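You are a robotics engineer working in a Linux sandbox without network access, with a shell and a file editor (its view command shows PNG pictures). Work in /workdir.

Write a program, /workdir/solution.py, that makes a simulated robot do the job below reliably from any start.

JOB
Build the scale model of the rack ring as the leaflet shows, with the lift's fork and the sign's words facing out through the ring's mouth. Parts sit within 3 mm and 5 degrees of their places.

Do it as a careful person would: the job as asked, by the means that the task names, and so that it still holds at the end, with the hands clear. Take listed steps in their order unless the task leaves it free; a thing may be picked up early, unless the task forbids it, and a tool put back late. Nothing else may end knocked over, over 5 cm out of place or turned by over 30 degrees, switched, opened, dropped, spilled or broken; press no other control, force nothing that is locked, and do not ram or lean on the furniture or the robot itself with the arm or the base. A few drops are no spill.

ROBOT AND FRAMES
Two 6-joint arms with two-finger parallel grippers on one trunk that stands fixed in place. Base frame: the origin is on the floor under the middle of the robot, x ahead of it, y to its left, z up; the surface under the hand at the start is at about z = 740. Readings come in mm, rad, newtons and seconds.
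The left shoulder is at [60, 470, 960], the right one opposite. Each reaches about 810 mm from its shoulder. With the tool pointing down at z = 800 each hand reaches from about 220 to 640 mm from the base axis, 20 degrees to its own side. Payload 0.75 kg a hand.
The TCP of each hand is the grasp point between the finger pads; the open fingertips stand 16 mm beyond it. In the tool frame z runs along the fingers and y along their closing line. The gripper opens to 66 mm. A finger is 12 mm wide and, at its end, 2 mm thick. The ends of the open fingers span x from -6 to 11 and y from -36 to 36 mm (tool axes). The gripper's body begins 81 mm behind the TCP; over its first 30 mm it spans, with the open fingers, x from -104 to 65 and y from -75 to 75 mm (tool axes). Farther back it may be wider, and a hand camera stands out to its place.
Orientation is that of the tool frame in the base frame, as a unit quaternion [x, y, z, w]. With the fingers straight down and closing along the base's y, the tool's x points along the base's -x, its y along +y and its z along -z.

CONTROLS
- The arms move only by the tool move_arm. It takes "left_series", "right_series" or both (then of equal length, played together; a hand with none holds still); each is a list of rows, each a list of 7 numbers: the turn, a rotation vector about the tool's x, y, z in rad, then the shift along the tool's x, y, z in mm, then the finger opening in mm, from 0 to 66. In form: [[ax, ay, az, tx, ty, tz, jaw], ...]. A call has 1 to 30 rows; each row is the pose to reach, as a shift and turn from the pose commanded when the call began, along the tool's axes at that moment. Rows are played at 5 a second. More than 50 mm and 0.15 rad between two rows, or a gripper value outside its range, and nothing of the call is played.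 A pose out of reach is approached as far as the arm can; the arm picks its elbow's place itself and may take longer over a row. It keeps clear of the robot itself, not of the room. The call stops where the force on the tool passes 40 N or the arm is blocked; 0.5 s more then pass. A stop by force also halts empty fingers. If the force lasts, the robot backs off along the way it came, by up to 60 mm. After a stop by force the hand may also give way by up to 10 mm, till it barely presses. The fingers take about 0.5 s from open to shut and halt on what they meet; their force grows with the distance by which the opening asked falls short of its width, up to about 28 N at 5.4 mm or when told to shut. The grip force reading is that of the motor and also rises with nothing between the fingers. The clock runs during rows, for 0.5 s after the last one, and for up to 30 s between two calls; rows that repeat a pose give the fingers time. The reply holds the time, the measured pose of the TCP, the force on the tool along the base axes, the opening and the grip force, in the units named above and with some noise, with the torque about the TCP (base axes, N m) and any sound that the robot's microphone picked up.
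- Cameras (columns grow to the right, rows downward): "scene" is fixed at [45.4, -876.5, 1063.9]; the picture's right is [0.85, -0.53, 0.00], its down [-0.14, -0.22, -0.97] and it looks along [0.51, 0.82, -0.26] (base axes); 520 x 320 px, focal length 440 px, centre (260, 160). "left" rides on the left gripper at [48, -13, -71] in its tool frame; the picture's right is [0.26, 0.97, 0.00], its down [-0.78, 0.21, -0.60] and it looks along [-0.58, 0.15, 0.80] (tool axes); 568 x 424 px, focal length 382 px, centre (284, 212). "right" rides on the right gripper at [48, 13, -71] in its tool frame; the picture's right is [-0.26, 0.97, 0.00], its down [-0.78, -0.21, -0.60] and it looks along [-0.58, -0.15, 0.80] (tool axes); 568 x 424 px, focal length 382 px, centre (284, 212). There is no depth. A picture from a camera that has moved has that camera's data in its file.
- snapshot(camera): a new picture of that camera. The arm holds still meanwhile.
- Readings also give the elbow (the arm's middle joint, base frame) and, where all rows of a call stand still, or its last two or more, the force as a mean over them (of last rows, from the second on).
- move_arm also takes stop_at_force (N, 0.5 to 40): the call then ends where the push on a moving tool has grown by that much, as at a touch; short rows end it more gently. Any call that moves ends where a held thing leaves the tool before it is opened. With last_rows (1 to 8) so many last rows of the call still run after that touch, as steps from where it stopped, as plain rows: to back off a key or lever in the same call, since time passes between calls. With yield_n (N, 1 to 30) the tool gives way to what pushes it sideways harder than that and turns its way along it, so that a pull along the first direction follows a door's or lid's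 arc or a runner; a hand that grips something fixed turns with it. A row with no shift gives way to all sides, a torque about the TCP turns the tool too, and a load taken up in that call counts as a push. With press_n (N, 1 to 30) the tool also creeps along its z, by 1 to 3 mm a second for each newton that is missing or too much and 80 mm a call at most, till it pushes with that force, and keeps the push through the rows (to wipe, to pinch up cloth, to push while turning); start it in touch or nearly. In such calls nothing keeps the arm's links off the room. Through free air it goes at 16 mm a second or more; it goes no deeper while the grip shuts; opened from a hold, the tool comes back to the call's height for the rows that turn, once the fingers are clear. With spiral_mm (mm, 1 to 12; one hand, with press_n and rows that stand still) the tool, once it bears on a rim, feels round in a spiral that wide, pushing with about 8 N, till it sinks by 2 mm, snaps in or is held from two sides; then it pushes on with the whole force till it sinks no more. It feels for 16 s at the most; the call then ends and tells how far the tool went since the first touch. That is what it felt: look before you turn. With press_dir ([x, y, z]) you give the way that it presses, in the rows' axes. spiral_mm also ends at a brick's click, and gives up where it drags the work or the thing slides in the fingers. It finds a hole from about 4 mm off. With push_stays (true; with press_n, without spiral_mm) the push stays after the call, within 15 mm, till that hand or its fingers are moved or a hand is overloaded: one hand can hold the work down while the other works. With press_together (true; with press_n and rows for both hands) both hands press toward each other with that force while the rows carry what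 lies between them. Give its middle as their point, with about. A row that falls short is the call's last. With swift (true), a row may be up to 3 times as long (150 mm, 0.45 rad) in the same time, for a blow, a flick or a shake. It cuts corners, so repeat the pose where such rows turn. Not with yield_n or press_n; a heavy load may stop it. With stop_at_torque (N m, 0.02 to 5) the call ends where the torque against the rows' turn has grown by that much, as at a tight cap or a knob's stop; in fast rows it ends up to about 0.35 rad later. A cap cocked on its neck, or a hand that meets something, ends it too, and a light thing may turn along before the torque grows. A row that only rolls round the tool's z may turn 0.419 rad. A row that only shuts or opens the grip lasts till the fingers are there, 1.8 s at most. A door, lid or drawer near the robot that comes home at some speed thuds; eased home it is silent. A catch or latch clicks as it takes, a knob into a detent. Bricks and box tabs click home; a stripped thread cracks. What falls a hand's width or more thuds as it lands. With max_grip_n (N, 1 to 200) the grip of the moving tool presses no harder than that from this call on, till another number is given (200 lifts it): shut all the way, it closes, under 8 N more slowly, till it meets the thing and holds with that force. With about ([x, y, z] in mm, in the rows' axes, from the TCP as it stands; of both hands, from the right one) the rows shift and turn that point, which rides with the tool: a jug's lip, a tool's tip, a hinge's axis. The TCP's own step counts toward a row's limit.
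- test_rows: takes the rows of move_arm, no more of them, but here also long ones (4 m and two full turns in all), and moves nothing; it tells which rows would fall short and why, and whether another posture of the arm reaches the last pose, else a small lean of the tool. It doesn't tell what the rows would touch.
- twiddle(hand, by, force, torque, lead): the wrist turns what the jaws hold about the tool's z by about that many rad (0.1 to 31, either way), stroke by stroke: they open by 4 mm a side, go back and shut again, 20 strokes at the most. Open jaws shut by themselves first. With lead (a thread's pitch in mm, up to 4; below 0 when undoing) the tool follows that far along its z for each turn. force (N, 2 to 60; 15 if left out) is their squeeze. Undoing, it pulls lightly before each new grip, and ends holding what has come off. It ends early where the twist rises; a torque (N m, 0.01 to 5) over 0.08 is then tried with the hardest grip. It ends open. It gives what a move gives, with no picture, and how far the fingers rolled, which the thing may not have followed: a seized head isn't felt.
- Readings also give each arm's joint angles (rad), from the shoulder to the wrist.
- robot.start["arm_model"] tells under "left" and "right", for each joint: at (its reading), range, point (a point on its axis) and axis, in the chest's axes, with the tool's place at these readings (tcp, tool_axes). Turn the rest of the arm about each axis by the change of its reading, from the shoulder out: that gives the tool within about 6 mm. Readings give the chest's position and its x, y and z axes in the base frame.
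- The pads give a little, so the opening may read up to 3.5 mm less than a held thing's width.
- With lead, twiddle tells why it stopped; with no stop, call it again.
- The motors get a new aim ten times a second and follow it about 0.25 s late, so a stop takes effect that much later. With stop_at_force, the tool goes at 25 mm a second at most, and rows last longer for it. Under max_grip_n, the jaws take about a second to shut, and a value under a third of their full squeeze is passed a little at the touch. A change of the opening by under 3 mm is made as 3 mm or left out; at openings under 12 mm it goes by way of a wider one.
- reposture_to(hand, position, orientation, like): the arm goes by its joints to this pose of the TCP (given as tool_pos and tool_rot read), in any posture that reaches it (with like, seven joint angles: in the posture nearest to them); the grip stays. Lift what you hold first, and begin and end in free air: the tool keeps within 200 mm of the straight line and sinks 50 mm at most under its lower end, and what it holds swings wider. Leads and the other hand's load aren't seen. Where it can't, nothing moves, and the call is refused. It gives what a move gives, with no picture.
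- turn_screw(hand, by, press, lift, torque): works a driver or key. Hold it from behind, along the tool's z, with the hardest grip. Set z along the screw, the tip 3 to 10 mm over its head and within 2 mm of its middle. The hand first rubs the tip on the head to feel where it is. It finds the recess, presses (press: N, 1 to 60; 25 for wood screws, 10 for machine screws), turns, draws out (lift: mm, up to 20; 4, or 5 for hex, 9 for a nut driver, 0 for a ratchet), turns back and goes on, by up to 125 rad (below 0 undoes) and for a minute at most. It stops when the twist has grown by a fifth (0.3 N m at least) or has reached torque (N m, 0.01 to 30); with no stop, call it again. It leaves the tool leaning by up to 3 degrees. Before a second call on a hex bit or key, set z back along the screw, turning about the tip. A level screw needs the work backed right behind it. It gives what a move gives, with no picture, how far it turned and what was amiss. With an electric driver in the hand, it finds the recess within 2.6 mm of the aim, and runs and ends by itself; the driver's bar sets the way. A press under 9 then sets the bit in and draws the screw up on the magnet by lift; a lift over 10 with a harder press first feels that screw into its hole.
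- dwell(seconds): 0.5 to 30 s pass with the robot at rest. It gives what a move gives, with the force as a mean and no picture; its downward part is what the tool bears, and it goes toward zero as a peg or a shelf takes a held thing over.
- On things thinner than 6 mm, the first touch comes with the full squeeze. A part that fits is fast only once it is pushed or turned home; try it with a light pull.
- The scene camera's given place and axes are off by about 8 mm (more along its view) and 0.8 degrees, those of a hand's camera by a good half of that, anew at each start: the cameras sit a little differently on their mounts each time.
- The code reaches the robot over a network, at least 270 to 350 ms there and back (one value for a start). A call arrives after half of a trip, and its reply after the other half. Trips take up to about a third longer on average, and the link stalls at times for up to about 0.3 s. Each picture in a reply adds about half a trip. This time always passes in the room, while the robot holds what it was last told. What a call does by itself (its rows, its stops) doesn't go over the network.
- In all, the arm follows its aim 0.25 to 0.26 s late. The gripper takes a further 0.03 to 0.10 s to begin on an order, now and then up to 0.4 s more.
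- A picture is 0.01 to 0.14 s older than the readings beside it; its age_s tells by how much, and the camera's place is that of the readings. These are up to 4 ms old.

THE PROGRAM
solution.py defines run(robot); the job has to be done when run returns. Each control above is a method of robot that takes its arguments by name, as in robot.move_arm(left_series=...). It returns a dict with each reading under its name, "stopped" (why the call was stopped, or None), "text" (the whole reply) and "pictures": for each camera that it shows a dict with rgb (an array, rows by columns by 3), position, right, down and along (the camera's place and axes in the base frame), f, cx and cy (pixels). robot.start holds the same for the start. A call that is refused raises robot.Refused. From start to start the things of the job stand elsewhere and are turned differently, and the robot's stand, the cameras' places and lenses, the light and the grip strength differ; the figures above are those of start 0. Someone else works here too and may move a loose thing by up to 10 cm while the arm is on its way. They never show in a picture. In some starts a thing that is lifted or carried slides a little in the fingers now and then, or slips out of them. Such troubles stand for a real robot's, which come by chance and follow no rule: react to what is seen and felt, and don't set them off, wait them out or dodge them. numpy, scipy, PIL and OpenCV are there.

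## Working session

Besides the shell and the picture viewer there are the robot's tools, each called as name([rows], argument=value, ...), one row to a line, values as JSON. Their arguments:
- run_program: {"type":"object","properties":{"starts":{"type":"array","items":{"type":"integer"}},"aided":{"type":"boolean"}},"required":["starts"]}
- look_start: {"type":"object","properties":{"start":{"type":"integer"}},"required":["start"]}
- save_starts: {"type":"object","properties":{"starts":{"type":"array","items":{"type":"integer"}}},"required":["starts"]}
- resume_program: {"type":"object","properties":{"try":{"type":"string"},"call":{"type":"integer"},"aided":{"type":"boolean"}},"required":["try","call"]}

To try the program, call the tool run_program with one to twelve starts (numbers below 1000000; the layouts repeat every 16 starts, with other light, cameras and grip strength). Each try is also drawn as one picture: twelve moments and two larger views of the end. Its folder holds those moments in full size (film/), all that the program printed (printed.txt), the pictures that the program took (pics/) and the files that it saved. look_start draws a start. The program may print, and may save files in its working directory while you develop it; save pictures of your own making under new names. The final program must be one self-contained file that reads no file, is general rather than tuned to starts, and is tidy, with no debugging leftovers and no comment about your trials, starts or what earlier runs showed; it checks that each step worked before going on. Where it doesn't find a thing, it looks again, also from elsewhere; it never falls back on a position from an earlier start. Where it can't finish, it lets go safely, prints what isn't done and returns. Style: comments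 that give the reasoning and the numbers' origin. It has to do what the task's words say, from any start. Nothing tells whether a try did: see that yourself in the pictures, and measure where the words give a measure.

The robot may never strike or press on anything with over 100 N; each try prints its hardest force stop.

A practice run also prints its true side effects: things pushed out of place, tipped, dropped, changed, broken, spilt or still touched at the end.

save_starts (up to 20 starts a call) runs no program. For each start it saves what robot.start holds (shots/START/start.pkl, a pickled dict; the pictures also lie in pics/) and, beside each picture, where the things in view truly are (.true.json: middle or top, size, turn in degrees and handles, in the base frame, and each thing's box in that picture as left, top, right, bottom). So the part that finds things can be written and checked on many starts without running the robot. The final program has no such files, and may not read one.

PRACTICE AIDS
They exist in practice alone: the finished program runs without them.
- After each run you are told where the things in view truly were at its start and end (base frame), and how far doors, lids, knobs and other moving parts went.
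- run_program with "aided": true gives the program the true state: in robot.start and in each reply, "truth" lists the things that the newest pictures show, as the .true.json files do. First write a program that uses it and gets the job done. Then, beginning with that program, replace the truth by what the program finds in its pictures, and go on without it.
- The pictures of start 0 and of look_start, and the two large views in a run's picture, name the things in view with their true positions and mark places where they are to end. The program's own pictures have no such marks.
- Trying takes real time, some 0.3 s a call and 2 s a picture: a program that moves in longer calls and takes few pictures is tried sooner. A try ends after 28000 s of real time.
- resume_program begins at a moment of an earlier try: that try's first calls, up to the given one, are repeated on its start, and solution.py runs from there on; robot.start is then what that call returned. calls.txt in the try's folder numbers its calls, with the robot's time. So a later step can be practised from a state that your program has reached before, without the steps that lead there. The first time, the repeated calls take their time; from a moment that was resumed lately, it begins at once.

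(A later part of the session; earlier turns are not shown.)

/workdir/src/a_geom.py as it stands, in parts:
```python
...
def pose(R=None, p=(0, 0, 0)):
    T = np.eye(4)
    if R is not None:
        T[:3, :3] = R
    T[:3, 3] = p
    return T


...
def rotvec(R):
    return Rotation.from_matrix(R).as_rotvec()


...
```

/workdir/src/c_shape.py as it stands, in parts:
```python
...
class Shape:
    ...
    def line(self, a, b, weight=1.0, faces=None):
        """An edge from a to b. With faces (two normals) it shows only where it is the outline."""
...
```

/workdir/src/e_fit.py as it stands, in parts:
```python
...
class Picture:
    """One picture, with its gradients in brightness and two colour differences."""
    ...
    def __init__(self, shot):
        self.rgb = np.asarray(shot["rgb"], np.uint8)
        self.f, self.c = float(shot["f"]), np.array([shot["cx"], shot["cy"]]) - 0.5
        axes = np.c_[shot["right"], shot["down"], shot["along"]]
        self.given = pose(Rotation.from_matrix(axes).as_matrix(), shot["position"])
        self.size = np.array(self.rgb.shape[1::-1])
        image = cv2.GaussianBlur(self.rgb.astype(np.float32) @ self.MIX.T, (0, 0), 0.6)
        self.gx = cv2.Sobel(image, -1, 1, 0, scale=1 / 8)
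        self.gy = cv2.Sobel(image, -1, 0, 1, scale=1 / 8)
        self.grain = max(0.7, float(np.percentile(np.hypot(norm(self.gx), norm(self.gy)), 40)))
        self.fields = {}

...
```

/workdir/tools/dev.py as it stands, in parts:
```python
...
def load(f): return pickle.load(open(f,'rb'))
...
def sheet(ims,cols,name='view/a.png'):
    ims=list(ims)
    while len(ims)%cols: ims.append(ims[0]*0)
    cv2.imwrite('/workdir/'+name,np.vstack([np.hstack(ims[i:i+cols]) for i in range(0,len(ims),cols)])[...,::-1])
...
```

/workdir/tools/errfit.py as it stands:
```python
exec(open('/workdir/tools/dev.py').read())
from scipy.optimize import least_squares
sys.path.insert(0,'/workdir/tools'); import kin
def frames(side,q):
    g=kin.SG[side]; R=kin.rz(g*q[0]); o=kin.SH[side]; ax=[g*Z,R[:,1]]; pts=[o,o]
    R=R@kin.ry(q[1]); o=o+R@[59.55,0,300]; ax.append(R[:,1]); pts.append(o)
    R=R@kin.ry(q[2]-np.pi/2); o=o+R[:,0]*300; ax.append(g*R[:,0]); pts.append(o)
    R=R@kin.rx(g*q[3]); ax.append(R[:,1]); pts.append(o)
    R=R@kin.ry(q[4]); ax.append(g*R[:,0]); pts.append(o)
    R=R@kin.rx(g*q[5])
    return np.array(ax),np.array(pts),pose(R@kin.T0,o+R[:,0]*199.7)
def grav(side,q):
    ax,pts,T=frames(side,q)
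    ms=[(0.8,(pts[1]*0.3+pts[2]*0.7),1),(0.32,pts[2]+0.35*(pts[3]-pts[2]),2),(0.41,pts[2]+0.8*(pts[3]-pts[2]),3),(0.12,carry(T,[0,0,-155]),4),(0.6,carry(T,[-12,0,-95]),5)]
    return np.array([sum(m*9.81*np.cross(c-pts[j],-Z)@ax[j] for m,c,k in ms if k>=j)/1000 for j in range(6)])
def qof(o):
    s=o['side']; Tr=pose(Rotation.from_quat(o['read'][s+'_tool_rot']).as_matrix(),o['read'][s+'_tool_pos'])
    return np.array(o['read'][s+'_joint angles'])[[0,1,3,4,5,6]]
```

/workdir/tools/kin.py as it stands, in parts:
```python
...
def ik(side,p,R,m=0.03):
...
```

```bash
cd /workdir; grep -v "no view" runs/006_start6/printed.txt | awk '/^right/{n++; if(n<22) print}' | cut -c1-200 | sed -n 5,21p; python3 - <<'E'
exec(open('/workdir/tools/errfit.py').read())
import matplotlib
E
python3 - <<'E'
exec(open('/workdir/tools/errfit.py').read())
D=load('data/cal6.pkl'); sc=np.repeat([1/DEG,1],3)
S=[o for o in D if o['tag']=='step']; o0=S[0]
Tr0=frames('left',qof(o0))[2]; M0=inv(Tr0)@o0['given']
for o in S[::1]:
    c=pose(o['cmd'][1],o['cmd'][0]); qc=[q for q in kin.ik('left',*o['cmd']) if q[4]>0][0]
    g=o['given']@inv(M0); qg=[q for q in kin.ik('left',g[:3,3],g[:3,:3]) if q[4]>0][0]
    print((c[:3,3]-o0['cmd'][0]),'read',np.array(o['read']['left_tool_pos'])-o0['read']['left_tool_pos'],'giv',gap(g,Tr0)[3:],'true',gap(o['C']@inv(M0),o0['C']@inv(M0))[3:],'q-qc',np.round((qof(o)-qc)*1000).astype(int))
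E
```

```text
right go [427.   36.5 995.4] err [  0.8  -2.8 -11.3] [-1.01  0.98  0.04] None F [-7.4, -7.4, -1.8] q [0.796, 0.922, 0.0, 0.443, 0.469, 1.508, 1.738] w 66.0 392.2
right go [291.7  31.4 893.6] err [ 29.  -19.  -22.4] [ 11.29   3.69 -11.59] None F [5.3, 7.0, -1.1] q [1.412, 0.913, 0.0, 1.159, -1.155, 1.461, -0.541] w 66.0 400.6
right go [421.1 -66.4 894.8] err [ -7.1 -29.7 -54.5] [10.47  5.34 -9.69] None F [5.4, 3.4, -2.4] q [0.648, 0.604, 0.0, 1.508, 0.553, 0.934, -1.375] w 66.0 405.3
right go [299.1 -39.3 915.9] err [  5.6 -16.8 -35.5] [10.43  4.32 -9.17] None F [4.0, 3.8, -1.3] q [0.859, 0.351, 0.0, 1.841, 0.737, 0.693, 0.71] w 66.0 410.2
right go [327.3 -60.6 983.5] err [  3.5 -30.8 -40.4] [10.73  4.97 -9.29] None F [4.6, 3.1, -1.4] q [0.738, 0.155, 0.0, 1.969, 0.915, 0.665, 0.506] w 66.0 412.4
right go [393.1   4.6 868.2] err [  4.6 -28.4 -28.9] [10.75  4.61 -9.78] None F [-2.4, -4.5, 2.1] q [0.862, 0.536, 0.0, 1.836, 1.918, 0.183, 0.995] w 66.0 416.4
right go [370.2 -29.3 924.4] err [ -1.5 -28.9 -36.4] [10.77  5.07 -9.72] None F [-5.2, -4.4, -0.9] q [0.791, 0.611, 0.0, 1.286, 0.379, 1.241, -0.236] w 66.0 422.4
right go [367.   45.6 862.1] err [ 16.2 -20.5 -18.7] [11.19  4.18 -9.57] None F [1.8, 1.6, -0.3] q [0.86, 0.635, 0.0, 1.682, 1.663, 0.403, 0.586] w 66.0 427.6
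right go [ 317.2 -104.   861.2] err [-11.6  -7.  -46.4] [10.86  4.58 -9.9 ] None F [1.6, 3.8, -3.0] q [1.241, 0.422, 0.0, 2.159, -1.529, 0.618, 0.859] w 66.0 434.3
right go [ 415.4 -142.2  959.2] err [-19.9 -38.5 -59.8] [10.89  4.9  -9.1 ] None F [-3.9, -1.2, 1.1] q [0.262, 0.576, 0.0, 1.859, 1.363, 1.403, -0.031] w 66.0 441.1
right go [447.7 -50.3 931.5] err [ -2.4 -43.7 -48.6] [11.11  4.99 -9.98] None F [-4.7, -5.9, 0.0] q [0.805, 0.658, 0.0, 1.182, -0.093, 1.211, -1.22] w 66.0 447.3
right go [ 353.2 -100.6  947. ] err [ -8.5 -26.6 -51.2] [10.82  4.54 -8.95] None F [2.9, 2.5, -3.3] q [0.592, 0.304, 0.0, 2.346, 2.196, 0.887, -0.482] w 66.0 454.5
right go [432.4 -58.6 861.2] err [ -6.9 -27.6 -45. ] [11.22  4.86 -9.85] None F [-5.4, -3.9, 0.7] q [0.688, 0.723, 0.0, 1.337, 0.386, 1.019, -0.614] w 66.0 459.7
right go [ 381.8 -149.4  873.4] err [-16.8 -15.2 -58.1] [11.21  4.05 -9.31] None F [2.1, 0.8, -2.1] q [0.675, 0.529, 0.0, 2.45, 2.857, 1.018, 0.789] w 66.0 468.5
right go [366.9  -4.  888.3] err [  5.4 -25.8 -29.7] [10.89  4.72 -9.7 ] None F [-2.9, -4.5, 1.2] q [0.733, 0.59, 0.0, 1.58, 0.935, 0.826, 1.044] w 66.0 473.3
right go [358.1 -12.7 907.2] err [  6.7 -26.1 -38.4] [ 10.26   5.2  -10.2 ] None F [4.9, 3.7, -2.4] q [0.841, 0.473, 0.0, 1.651, 0.515, 0.653, 0.22] w 66.0 477.0
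right go [397.8 -36.4 960.7] err [ -0.7 -41.6 -41.7] [10.94  4.42 -8.99] None F [-5.0, -2.8, 0.1] q [0.621, 0.504, 0.0, 1.477, 0.752, 1.107, 1.011] w 66.0 480.6
[0. 0. 0.] read [0. 0. 0.] giv [0. 0. 0.] true [0. 0. 0.] q-qc [ 8 34 19 -8 -1  1]
[1. 0. 0.] read [ 0.8 -0.2  0.7] giv [ 0.49 -0.07  0.97] true [ 0.67 -0.03  0.85] q-qc [ 8 30 22 -9 -2  4]
[2. 0. 0.] read [ 2.8 -1.4  3.2] giv [ 2.56 -0.98  3.29] true [ 2.6  -0.99  3.45] q-qc [ 9 28 19 -6 -1  7]
[3. 0. 0.] read [ 4.1 -2.   5.6] giv [ 3.89 -1.94  5.65] true [ 3.82 -1.96  5.72] q-qc [10 27 15 -8  2 10]
[4. 0. 0.] read [ 5.1 -1.9  6.2] giv [ 4.94 -1.88  6.22] true [ 4.88 -1.69  6.4 ] q-qc [ 8 23 18 -7  1  9]
[5. 0. 0.] read [ 7.5 -1.7  8. ] giv [ 7.44 -1.57  8.2 ] true [ 7.35 -1.55  8.32] q-qc [ 6 21 15 -4  1  5]
[6. 0. 0.] read [ 7.9 -1.9  8.5] giv [ 7.79 -1.75  8.58] true [ 7.67 -1.66  8.75] q-qc [ 8 19 18 -6  0  7]
[7. 0. 0.] read [ 9.4 -2.6 10.2] giv [ 9.17 -2.53 10.24] true [ 9.1  -2.51 10.44] q-qc [ 8 17 17 -6 -1  7]
[8. 0. 0.] read [ 9.8 -2.8 10.5] giv [ 9.52 -2.69 10.63] true [ 9.48 -2.63 10.76] q-qc [ 9 15 18 -8 -2 10]
[7. 0. 0.] read [10.  -3.2 10.9] giv [ 9.73 -2.72 10.93] true [ 9.81 -2.75 11.04] q-qc [ 8 17 15 -5 -1  7]
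[6. 0. 0.] read [10.3 -3.3 11.1] giv [10.06 -2.86 11.22] true [10.05 -2.81 11.28] q-qc [ 6 19  9 -3  1  4]
[5. 0. 0.] read [10.5 -3.2 11.3] giv [10.25 -2.83 11.33] true [10.31 -2.82 11.44] q-qc [ 2 21  5 -2  4  2]
[4. 0. 0.] read [10.9 -3.4 11.6] giv [10.76 -2.99 11.62] true [10.66 -2.95 11.63] q-qc [ 1 23  2 -3  3  1]
[3. 0. 0.] read [10.4 -2.9 10.8] giv [10.25 -2.43 10.64] true [10.17 -2.35 10.88] q-qc [ 1 25  0 -3  4 -1]
[2. 0. 0.] read [10.  -1.8  9.8] giv [ 9.43 -1.88  9.46] true [ 9.4  -1.56  9.65] q-qc [ 0 26  2 -1  3 -4]
[1. 0. 0.] read [ 9.2 -1.2  8.9] giv [ 9.12 -1.3   8.67] true [ 8.96 -0.84  8.76] q-qc [-2 28  1 -2  3 -3]
[0. 0. 0.] read [ 8.9 -0.8  8.4] giv [ 8.73 -0.83  8.28] true [ 8.67 -0.42  8.33] q-qc [-4 30  0 -1  2 -3]
[-1.  0.  0.] read [ 7.6 -0.2  6.6] giv [7.33 0.07 6.69] true [7.43 0.25 6.88] q-qc [-3 30  4 -3  1  0]
[-2.  0.  0.] read [ 6.7 -0.8  6.9] giv [ 6.29 -0.72  6.89] true [ 6.48 -0.37  6.95] q-qc [-4 32  0 -3  2  2]
[-3.  0.  0.] read [ 6.2 -0.6  6.6] giv [ 5.93 -0.45  6.7 ] true [ 6.04 -0.13  6.72] q-qc [-5 34 -1 -1  4 -1]
[-4.  0.  0.] read [3.7 0.1 4.3] giv [3.41 0.2  4.24] true [3.49 0.67 4.51] q-qc [-3 35  4 -3  3  1]
[-5.  0.  0.] read [2.5 0.1 4.2] giv [2.34 0.33 4.14] true [2.24 0.59 4.17] q-qc [-3 35  6 -4  1  3]
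[-6.  0.  0.] read [2.3 0.1 4.4] giv [2.05 0.32 4.34] true [1.99 0.58 4.35] q-qc [-4 37  3 -2  3  0]
[-5.  0.  0.] read [2.  0.2 4.6] giv [1.78 0.32 4.54] true [1.71 0.62 4.56] q-qc [-2 33  8 -3  1  3]
[-4.  0.  0.] read [1.8 0.  4.9] giv [1.82 0.27 4.83] true [1.73 0.5  4.98] q-qc [ 0 31 11 -5  0  6]
[-3.  0.  0.] read [1.3 0.4 5. ] giv [1.25 0.69 5.06] true [1.28 0.86 5.15] q-qc [ 2 27 13 -4  4  8]
[-2.  0.  0.] read [1.5 0.  5.4] giv [1.35 0.3  5.55] true [1.35 0.46 5.71] q-qc [ 3 25 16 -4  2  7]
[-1.  0.  0.] read [1.9 0.1 6.1] giv [1.71 0.1  6.23] true [1.68 0.19 6.28] q-qc [ 5 23 18 -6  1 10]
[0. 0. 0.] read [ 2.1 -0.2  6.6] giv [ 2.   -0.18  6.72] true [ 1.9  -0.12  6.78] q-qc [ 5 21 19 -7 -1 10]
[0. 1. 0.] read [ 2.3 -0.5  7.3] giv [ 2.09 -0.57  7.21] true [ 2.08 -0.42  7.25] q-qc [ 7 24 15 -6  1 10]
[0. 2. 0.] read [ 3.7 -0.6  7.7] giv [ 3.17 -0.36  7.78] true [ 3.32 -0.14  7.79] q-qc [ 6 26 11 -5  1  7]
[0. 3. 0.] read [ 4.1 -0.3  7.9] giv [3.6  0.02 7.88] true [3.74 0.19 7.95] q-qc [ 5 27  7 -4  3  5]
[0. 4. 0.] read [ 4.3 -0.2  7.9] giv [3.78 0.02 7.97] true [3.94 0.24 8.04] q-qc [ 7 29  3 -5  2  7]
[0. 5. 0.] read [4.9 0.7 7.6] giv [4.5  1.16 7.77] true [4.5  1.23 7.8 ] q-qc [ 6 32  1 -5  4  6]
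[0. 6. 0.] read [4.8 1.  7.7] giv [4.48 1.36 7.77] true [4.47 1.47 7.84] q-qc [ 7 32 -1 -6  6  6]
[0. 7. 0.] read [4.9 1.2 7.7] giv [4.47 1.67 7.87] true [4.47 1.73 7.92] q-qc [ 8 34 -5 -7  8  8]
[0. 8. 0.] read [4.1 3.6 5.8] giv [4.19 4.17 6.12] true [3.95 4.21 6.02] q-qc [ 7 34 -1 -4  6  6]
[0. 7. 0.] read [4.3 3.9 6. ] giv [4.21 4.35 6.31] true [4.02 4.36 6.26] q-qc [ 6 32  4 -3  4  4]
[0. 6. 0.] read [4.4 4.  6.3] giv [4.34 4.31 6.61] true [4.11 4.41 6.55] q-qc [ 3 28  9 -2  2  2]
[0. 5. 0.] read [4.6 3.9 6.7] giv [4.35 4.43 6.72] true [4.36 4.44 6.9 ] q-qc [ 1 26 12 -3  0  0]
[0. 4. 0.] read [4.9 3.9 7.1] giv [4.68 4.42 7.11] true [4.67 4.42 7.31] q-qc [ 0 23 16 -4  0  0]
[0. 3. 0.] read [5.4 3.4 8. ] giv [4.97 3.62 8.3 ] true [5.12 3.86 8.29] q-qc [-2 21 16 -3 -2  0]
[0. 2. 0.] read [5.6 3.2 8.5] giv [5.29 3.37 8.79] true [5.41 3.64 8.74] q-qc [-1 19 18 -3 -2  0]
[0. 1. 0.] read [6.  2.6 9.6] giv [6.   2.87 9.77] true [5.89 3.09 9.86] q-qc [-2 17 19 -4 -1  1]
[0. 0. 0.] read [ 7.3  1.6 11.4] giv [ 7.01  1.57 11.55] true [ 6.89  1.72 11.83] q-qc [-4 14 16 -3 -1 -1]
[ 0. -1.  0.] read [ 7.4  1.2 11.9] giv [ 7.21  1.24 11.94] true [ 7.04  1.33 12.27] q-qc [-5 12 18 -2 -1 -3]
[ 0. -2.  0.] read [ 7.1 -1.5 13.8] giv [ 7.2  -1.41 13.91] true [ 6.87 -1.17 14.04] q-qc [-3 12 15 -5 -2  2]
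[ 0. -3.  0.] read [ 7.8 -2.4 13.7] giv [ 7.62 -2.25 13.7 ] true [ 7.46 -2.11 13.8 ] q-qc [-5 11 14 -4 -2  0]
[ 0. -4.  0.] read [ 8.2 -3.5 13.5] giv [ 8.05 -3.26 13.5 ] true [ 8.04 -3.01 13.63] q-qc [-4 12 14 -3 -2 -2]
[ 0. -5.  0.] read [ 8.2 -3.6 13.5] giv [ 7.97 -3.39 13.61] true [ 7.94 -3.09 13.68] q-qc [-5 12 16 -2 -1 -2]
[ 0. -6.  0.] read [ 7.8 -4.7 14. ] giv [ 7.59 -4.64 14.1 ] true [ 7.34 -4.29 14.11] q-qc [-5 10 18 -2 -3 -1]
[ 0. -5.  0.] read [ 7.8 -5.  14.1] giv [ 7.63 -4.87 14.2 ] true [ 7.39 -4.57 14.22] q-qc [-3 12 14 -3 -1  1]
[ 0. -4.  0.] read [ 7.8 -5.2 14.1] giv [ 7.64 -5.09 14.2 ] true [ 7.42 -4.75 14.19] q-qc [-2 14  9 -4  1  3]
[ 0. -3.  0.] read [ 8.  -5.7 14. ] giv [ 7.68 -5.34 14.16] true [ 7.65 -5.24 14.3 ] q-qc [-1 18  4 -5  2  5]
[ 0. -2.  0.] read [ 7.6 -5.4 13.6] giv [ 7.21 -5.07 13.57] true [ 7.28 -4.89 13.58] q-qc [ 1 21  3 -5  0  7]
[ 0. -1.  0.] read [ 7.5 -5.1 13.3] giv [ 7.07 -4.82 13.28] true [ 7.11 -4.71 13.27] q-qc [ 2 23 -1 -6  2  9]
[0. 0. 0.] read [ 6.6 -4.2 11.3] giv [ 6.24 -3.99 11.69] true [ 6.19 -3.81 11.73] q-qc [ 3 25  0 -5  2  8]
[0. 0. 1.] read [ 6.3 -3.9 11. ] giv [ 5.97 -3.7  11.5 ] true [ 5.96 -3.55 11.51] q-qc [ 3 25  1 -5  0  6]
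[0. 0. 2.] read [ 5.8 -3.4 11.3] giv [ 5.46 -3.15 11.04] true [ 5.55 -2.91 11.21] q-qc [ 3 27  4 -3  1  5]
[0. 0. 3.] read [ 5.8 -3.1 11.3] giv [ 5.3  -2.88 11.05] true [ 5.47 -2.67 11.25] q-qc [ 3 28  5 -4  1  5]
[0. 0. 4.] read [ 5.6 -2.6 11.3] giv [ 5.34 -2.68 10.86] true [ 5.3  -2.34 11.24] q-qc [ 3 30  5 -4 -1  5]
[0. 0. 5.] read [ 5.4 -2.2 11.4] giv [ 5.17 -2.4  10.87] true [ 5.15 -2.03 11.28] q-qc [ 3 29  6 -5 -1  6]
[0. 0. 6.] read [ 5.4 -2.1 11.6] giv [ 5.07 -2.21 11.07] true [ 5.14 -1.92 11.47] q-qc [ 3 31  9 -5 -4  6]
[0. 0. 7.] read [ 5.4 -1.9 11.4] giv [ 4.87 -1.72 11.48] true [ 4.92 -1.56 11.53] q-qc [ 3 33 10 -5 -4  7]
[0. 0. 8.] read [ 5.3 -1.5 11.6] giv [ 4.71 -1.35 11.69] true [ 4.75 -1.23 11.74] q-qc [ 3 33 11 -6 -5  7]
[0. 0. 7.] read [ 5.2 -1.4 11.9] giv [ 4.71 -1.25 11.89] true [ 4.73 -1.1  12.  ] q-qc [ 3 32 11 -5 -2  7]
[0. 0. 6.] read [ 5.1 -1.6 12.1] giv [ 4.86 -1.25 12.2 ] true [ 4.75 -1.11 12.25] q-qc [ 3 28 10 -5  0  6]
[0. 0. 5.] read [ 5.1 -1.6 12.4] giv [ 4.98 -1.28 12.39] true [ 4.8  -1.11 12.49] q-qc [ 3 26  9 -5  3  6]
[0. 0. 4.] read [ 5.3 -1.7 12.7] giv [ 5.1  -1.48 12.68] true [ 4.99 -1.29 12.81] q-qc [ 3 25  8 -4  3  5]
[0. 0. 3.] read [ 5.6 -2.1 13.1] giv [ 5.53 -1.72 13.24] true [ 5.36 -1.7  13.19] q-qc [ 1 23  8 -4  2  5]
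[0. 0. 2.] read [ 5.7 -2.1 13.2] giv [ 5.65 -1.74 13.34] true [ 5.43 -1.73 13.28] q-qc [ 1 22  7 -3  4  5]
[0. 0. 1.] read [ 6.2 -2.5 13.7] giv [ 5.98 -2.51 13.5 ] true [ 5.94 -2.29 13.67] q-qc [ 1 20  6 -3  4  4]
[0. 0. 0.] read [ 6.4 -2.7 13.8] giv [ 6.17 -2.71 13.59] true [ 6.13 -2.5  13.75] q-qc [ 1 18  5 -3  4  4]
[ 0.  0. -1.] read [ 6.6 -3.  13.8] giv [ 6.28 -2.86 13.87] true [ 6.36 -2.8  13.82] q-qc [ 1 17  4 -2  4  3]
[ 0.  0. -2.] read [ 6.7 -3.3 13.8] giv [ 6.43 -2.93 13.76] true [ 6.49 -2.88 13.74] q-qc [ 1 15  3 -2  4  3]
[ 0.  0. -3.] read [ 6.9 -3.4 13.7] giv [ 6.52 -3.1  13.35] true [ 6.63 -3.02 13.63] q-qc [ 1 13  3 -2  5  3]
[ 0.  0. -4.] read [ 7.2 -3.7 13.7] giv [ 6.77 -3.38 13.53] true [ 6.91 -3.23 13.61] q-qc [ 1 12  4 -3  4  2]
[ 0.  0. -5.] read [ 6.9 -3.6 12.7] giv [ 6.83 -3.28 12.82] true [ 6.78 -3.07 12.83] q-qc [ 1 10  5 -3  3  2]
[ 0.  0. -6.] read [ 7.1 -3.5 12.4] giv [ 6.76 -3.09 12.22] true [ 6.71 -2.89 12.25] q-qc [ 1  8  6 -3  2  1]
[ 0.  0. -5.] read [ 7.  -3.3 12.1] giv [ 6.62 -2.84 11.82] true [ 6.6  -2.66 11.89] q-qc [ 1 12  8 -3  0  2]
[ 0.  0. -4.] read [ 6.7 -2.8 11.4] giv [ 6.5  -2.39 11.54] true [ 6.43 -2.35 11.52] q-qc [ 1 14  9 -3 -2  2]
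[ 0.  0. -3.] read [ 6.6 -2.6 11.1] giv [ 6.35 -2.22 11.35] true [ 6.36 -2.16 11.28] q-qc [ 1 15 10 -4 -4  3]
[ 0.  0. -2.] read [ 6.2 -2.  10.8] giv [ 5.84 -1.77 10.78] true [ 5.98 -1.63 10.86] q-qc [ 1 17 10 -4 -1  3]
[ 0.  0. -1.] read [ 6.  -1.7 10.5] giv [ 5.82 -1.31 10.51] true [ 5.78 -1.26 10.65] q-qc [ 1 19 11 -4 -2  3]
[0. 0. 0.] read [ 5.8 -1.2 10.3] giv [ 5.42 -0.87 10.34] true [ 5.46 -0.77 10.41] q-qc [ 1 20 12 -3 -1  4]Traceback (most recent call last):
  File "<stdin>", line 2, in <module>
ModuleNotFoundError: No module named 'matplotlib'
```

```bash
cd /workdir; python3 - <<'E'
exec(open('/workdir/tools/dev.py').read())
ims=[]
for j in (66,45,25):
    d=load(glob.glob(f'runs/006_start6/v_l*_jaw{j}.pkl')[0]); print(d['read']['left_width'])
    im=(255*(d['rgb']/255.)**0.6).astype(np.uint8)
    im=cv2.resize(im,None,fx=1.7,fy=1.7,interpolation=cv2.INTER_CUBIC)
    for u in range(0,568,50): cv2.putText(im,str(u),(int(u*1.7),10),0,0.4,(255,0,255)); cv2.line(im,(int(u*1.7),0),(int(u*1.7),20),(255,0,255))
    for u in range(0,424,50): cv2.putText(im,str(u),(0,int(u*1.7)),0,0.4,(255,0,255)); cv2.line(im,(0,int(u*1.7)),(20,int(u*1.7)),(255,0,255))
    ims.append(im)
a=load('runs/005_start6/v_r004_grip0_20.pkl')['rgb'][20:260,220:480]; b=load('runs/005_start6/v_r006_grip90_20.pkl')['rgb'][20:260,190:450]
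ab=cv2.resize((255*(np.hstack([a[:,20:181],b[:,40:201]])/255.)**0.6).astype(np.uint8),ims[0].shape[1::-1],interpolation=cv2.INTER_CUBIC)
sheet(ims+[ab],2)
E
```

```text
66.0
45.0
25.0
```

View /workdir/view/a.png

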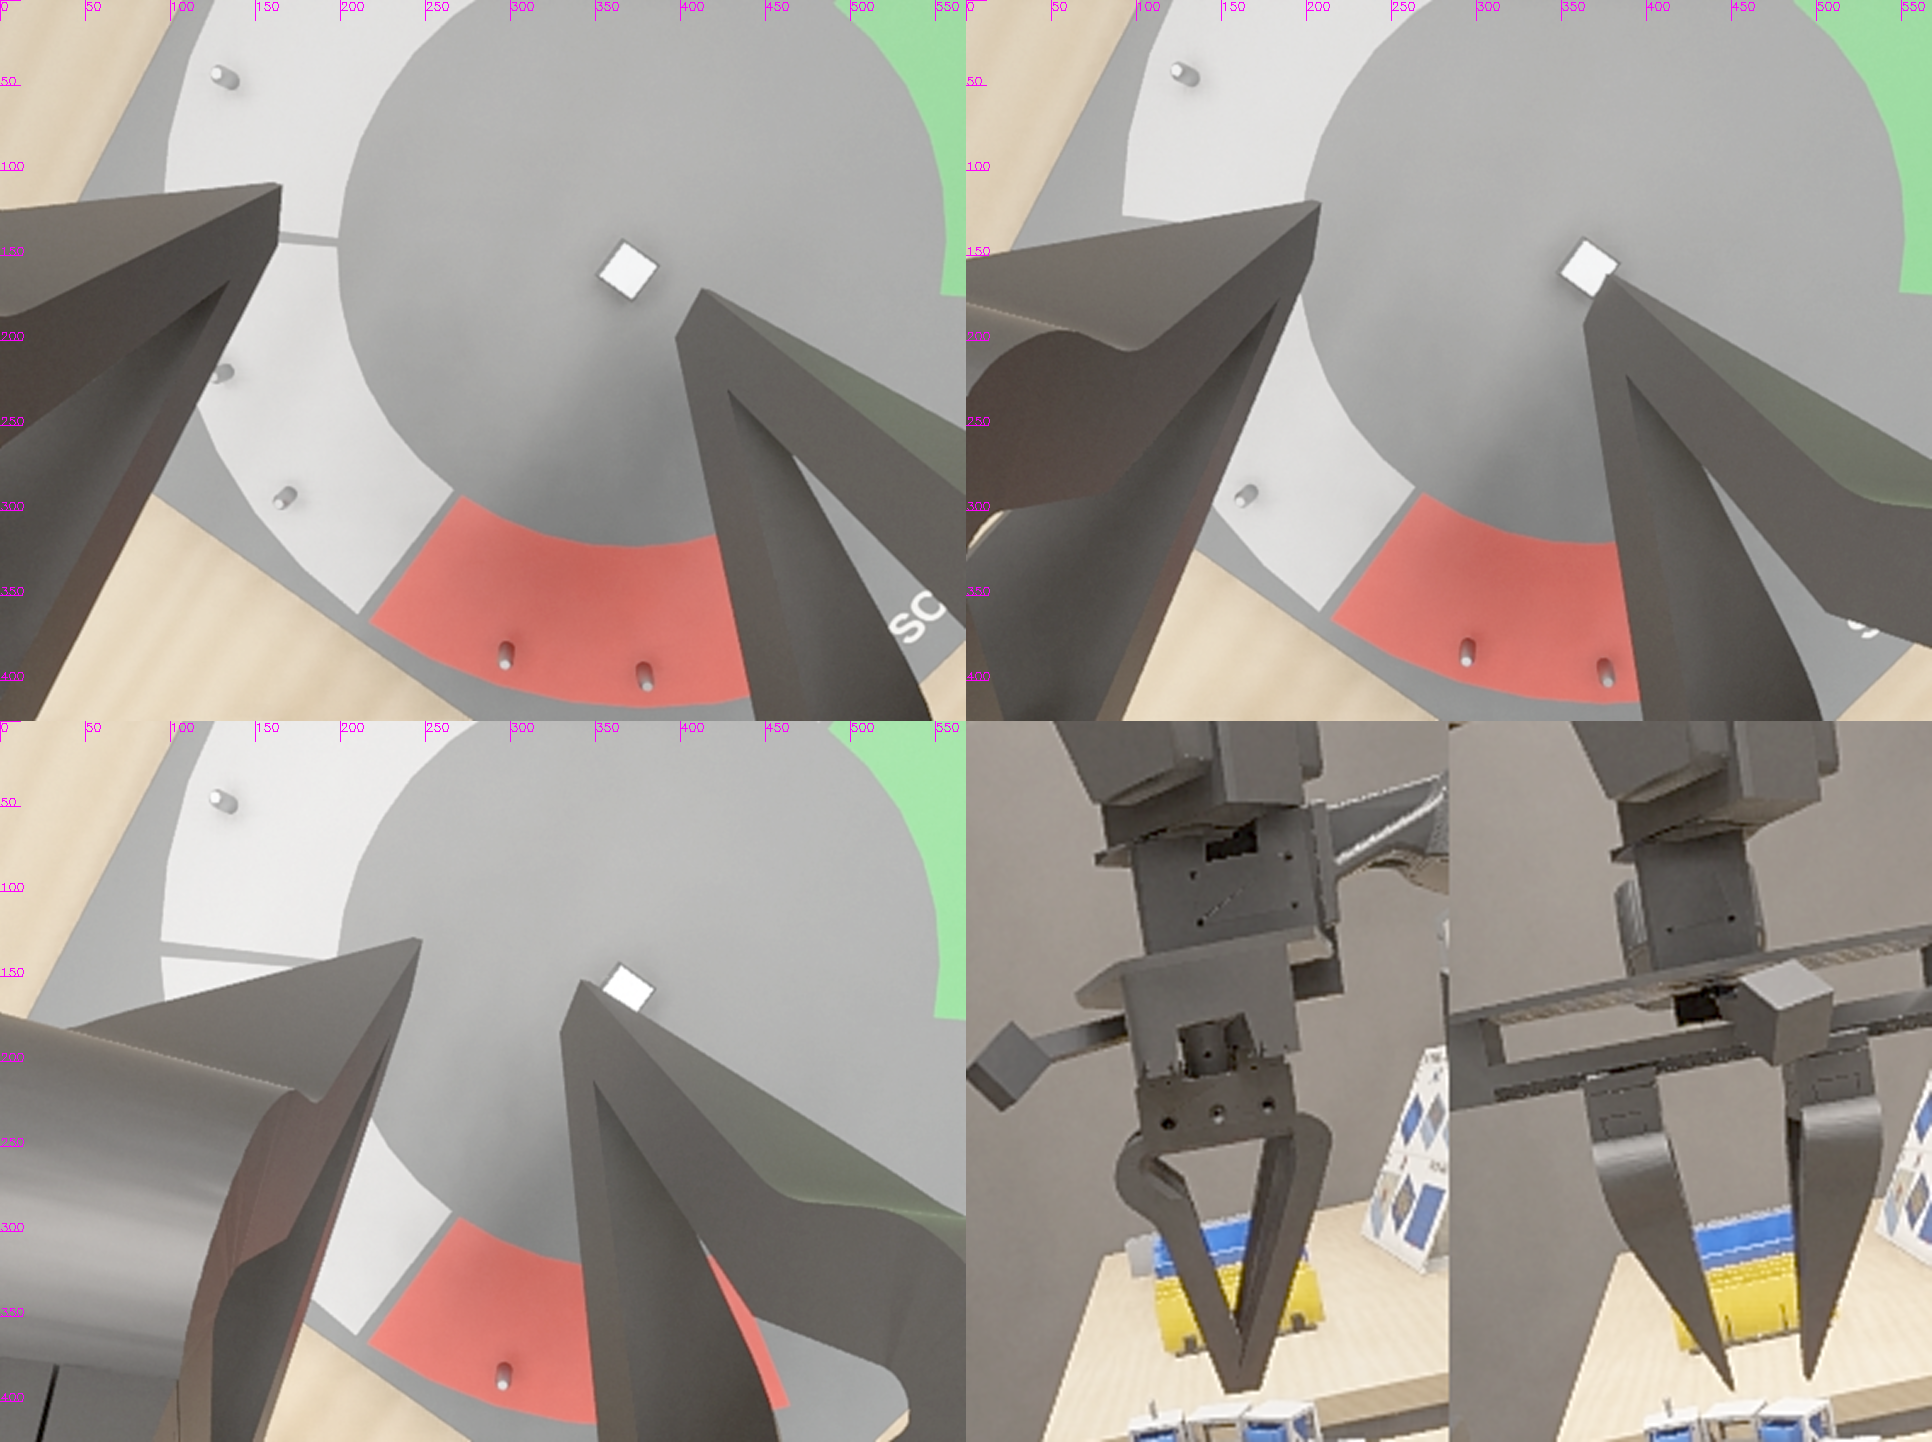

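```bash
cd /workdir; python3 - <<'E'
exec(open('/workdir/tools/errfit.py').read())
sc=np.repeat([1/DEG,1],3)
def fused(side,r):
    q=np.array(r[side+'_joint angles'])[[0,1,3,4,5,6]]; q0=q.copy()
    Tr=pose(Rotation.from_quat(r[side+'_tool_rot']).as_matrix(),r[side+'_tool_pos'])
    ax,pts,T=frames(side,q); J=np.c_[ax,np.cross(ax,T[:3,3]-pts)].T
    W=1/np.array([.001]*3+[.1]*3)
    A=np.vstack([J*W[:,None],np.eye(6)/0.0006]); b=np.r_[gap(Tr,T)*W,np.zeros(6)]
    dq=np.linalg.lstsq(A,b,rcond=None)[0]
    return q+dq,(A@dq-b)
for run in ('004_start9','005_start6','006_start6'):
  for side in ('left','right'):
    Ms=[];rs=[]
    for f in sorted(glob.glob(f'runs/{run}/v_{side[0]}*.pkl')):
        d=load(f); q,r=fused(side,d['read']); rs.append(r); G=pose(Rotation.from_matrix(np.c_[d['right'],d['down'],d['along']]).as_matrix(),d['position'])
        M=inv(frames(side,q)[2])@G; Ms.append(np.r_[rotvec(M[:3,:3])/DEG,M[:3,3]])
    if Ms: print(run,side,len(Ms),np.mean(Ms,0),np.std(Ms,0),'res',np.std(rs,0))
for s in range(8):
    d=load(f'shots/{s}/start.pkl'); o=[]
    for side in ('left','right'):
        am=d['arm_model'][side]; q=np.array(am['at'])[[0,1,3,4,5,6]]; T=frames(side,q)[2]
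        M=inv(T)@Picture(d['pictures'][side]).given; o+=[np.r_[rotvec(M[:3,:3])/DEG,M[:3,3]],T[:3,3]-[0,0,960]-am['tcp']]
    print(s,*o)
E
```

```text
004_start9 right 43 [-25.71 -33.39 100.77  48.12  12.72 -70.92] [0.11 0.12 0.07 0.39 0.39 0.34] res [0.89 0.82 0.45 0.42 0.46 0.55 0.88 0.84 0.73 0.53 0.64 0.31]
005_start6 left 39 [-31.17 -24.02  72.5   48.13 -12.72 -70.24] [0.06 0.07 0.07 0.65 0.63 0.45] res [0.74 0.8  0.71 0.46 0.44 0.49 0.79 0.78 0.76 0.55 0.58 0.41]
005_start6 right 9 [-26.15 -33.49 101.14  46.85  12.2  -71.52] [0.21 0.09 0.17 0.75 0.78 0.42] res [0.2  0.39 0.88 0.16 0.18 0.09 0.5  0.19 0.12 0.17 0.19 0.25]
006_start6 left 121 [-31.19 -23.99  72.51  47.49 -12.17 -70.58] [0.04 0.04 0.04 0.45 0.51 0.29] res [0.81 0.68 0.75 0.48 0.49 0.34 0.91 0.91 0.83 0.39 0.59 0.4 ]
006_start6 right 28 [-25.71 -33.41 100.9   48.08  12.81 -70.89] [0.07 0.06 0.11 0.36 0.3  0.21] res [1.03 0.85 0.68 0.41 0.59 0.36 0.98 0.75 0.73 0.56 0.6  0.33]
0 [-31.11 -23.97  72.35  48.88 -13.08 -70.06] [-0.08  0.04  0.03] [-25.63 -33.37 100.81  47.98  13.09 -70.85] [-0.11 -0.09  0.01]
1 [-31.24 -24.02  72.42  48.89 -12.43 -69.81] [-0.01  0.01  0.05] [-25.74 -33.44 100.85  47.76  13.13 -71.07] [-0.05 -0.05  0.09]
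2 [-31.31 -23.99  72.46  49.02 -13.65 -69.75] [-0.04  0.04  0.08] [-25.8  -33.37 100.93  48.31  13.3  -71.08] [-0.05  0.04  0.01]
3 [-31.15 -23.98  72.4   47.75 -13.81 -70.12] [-0.11 -0.02  0.05] [-25.65 -33.38 100.87  48.54  12.67 -70.96] [-0.09  0.05  0.04]
4 [-31.22 -23.97  72.36  48.36 -11.38 -69.56] [-0.08  0.04  0.06] [-25.73 -33.35 100.8   47.58  12.35 -70.91] [-0.04  0.05  0.04]
5 [-31.24 -23.98  72.42  47.02 -13.06 -69.81] [-0.13  0.    0.07] [-25.75 -33.4  100.88  48.26  12.72 -70.79] [-0.11  0.06  0.05]
6 [-31.19 -24.03  72.5   48.76 -12.33 -69.8 ] [-0.08  0.    0.03] [-25.68 -33.44 100.93  47.7   12.97 -70.94] [-0.07 -0.02  0.08]
7 [-31.18 -24.06  72.35  48.73 -13.53 -70.03] [-0.09 -0.03  0.05] [-25.73 -33.47 100.8   48.11  13.04 -70.93] [-0.06 -0.    0.1 ]
```

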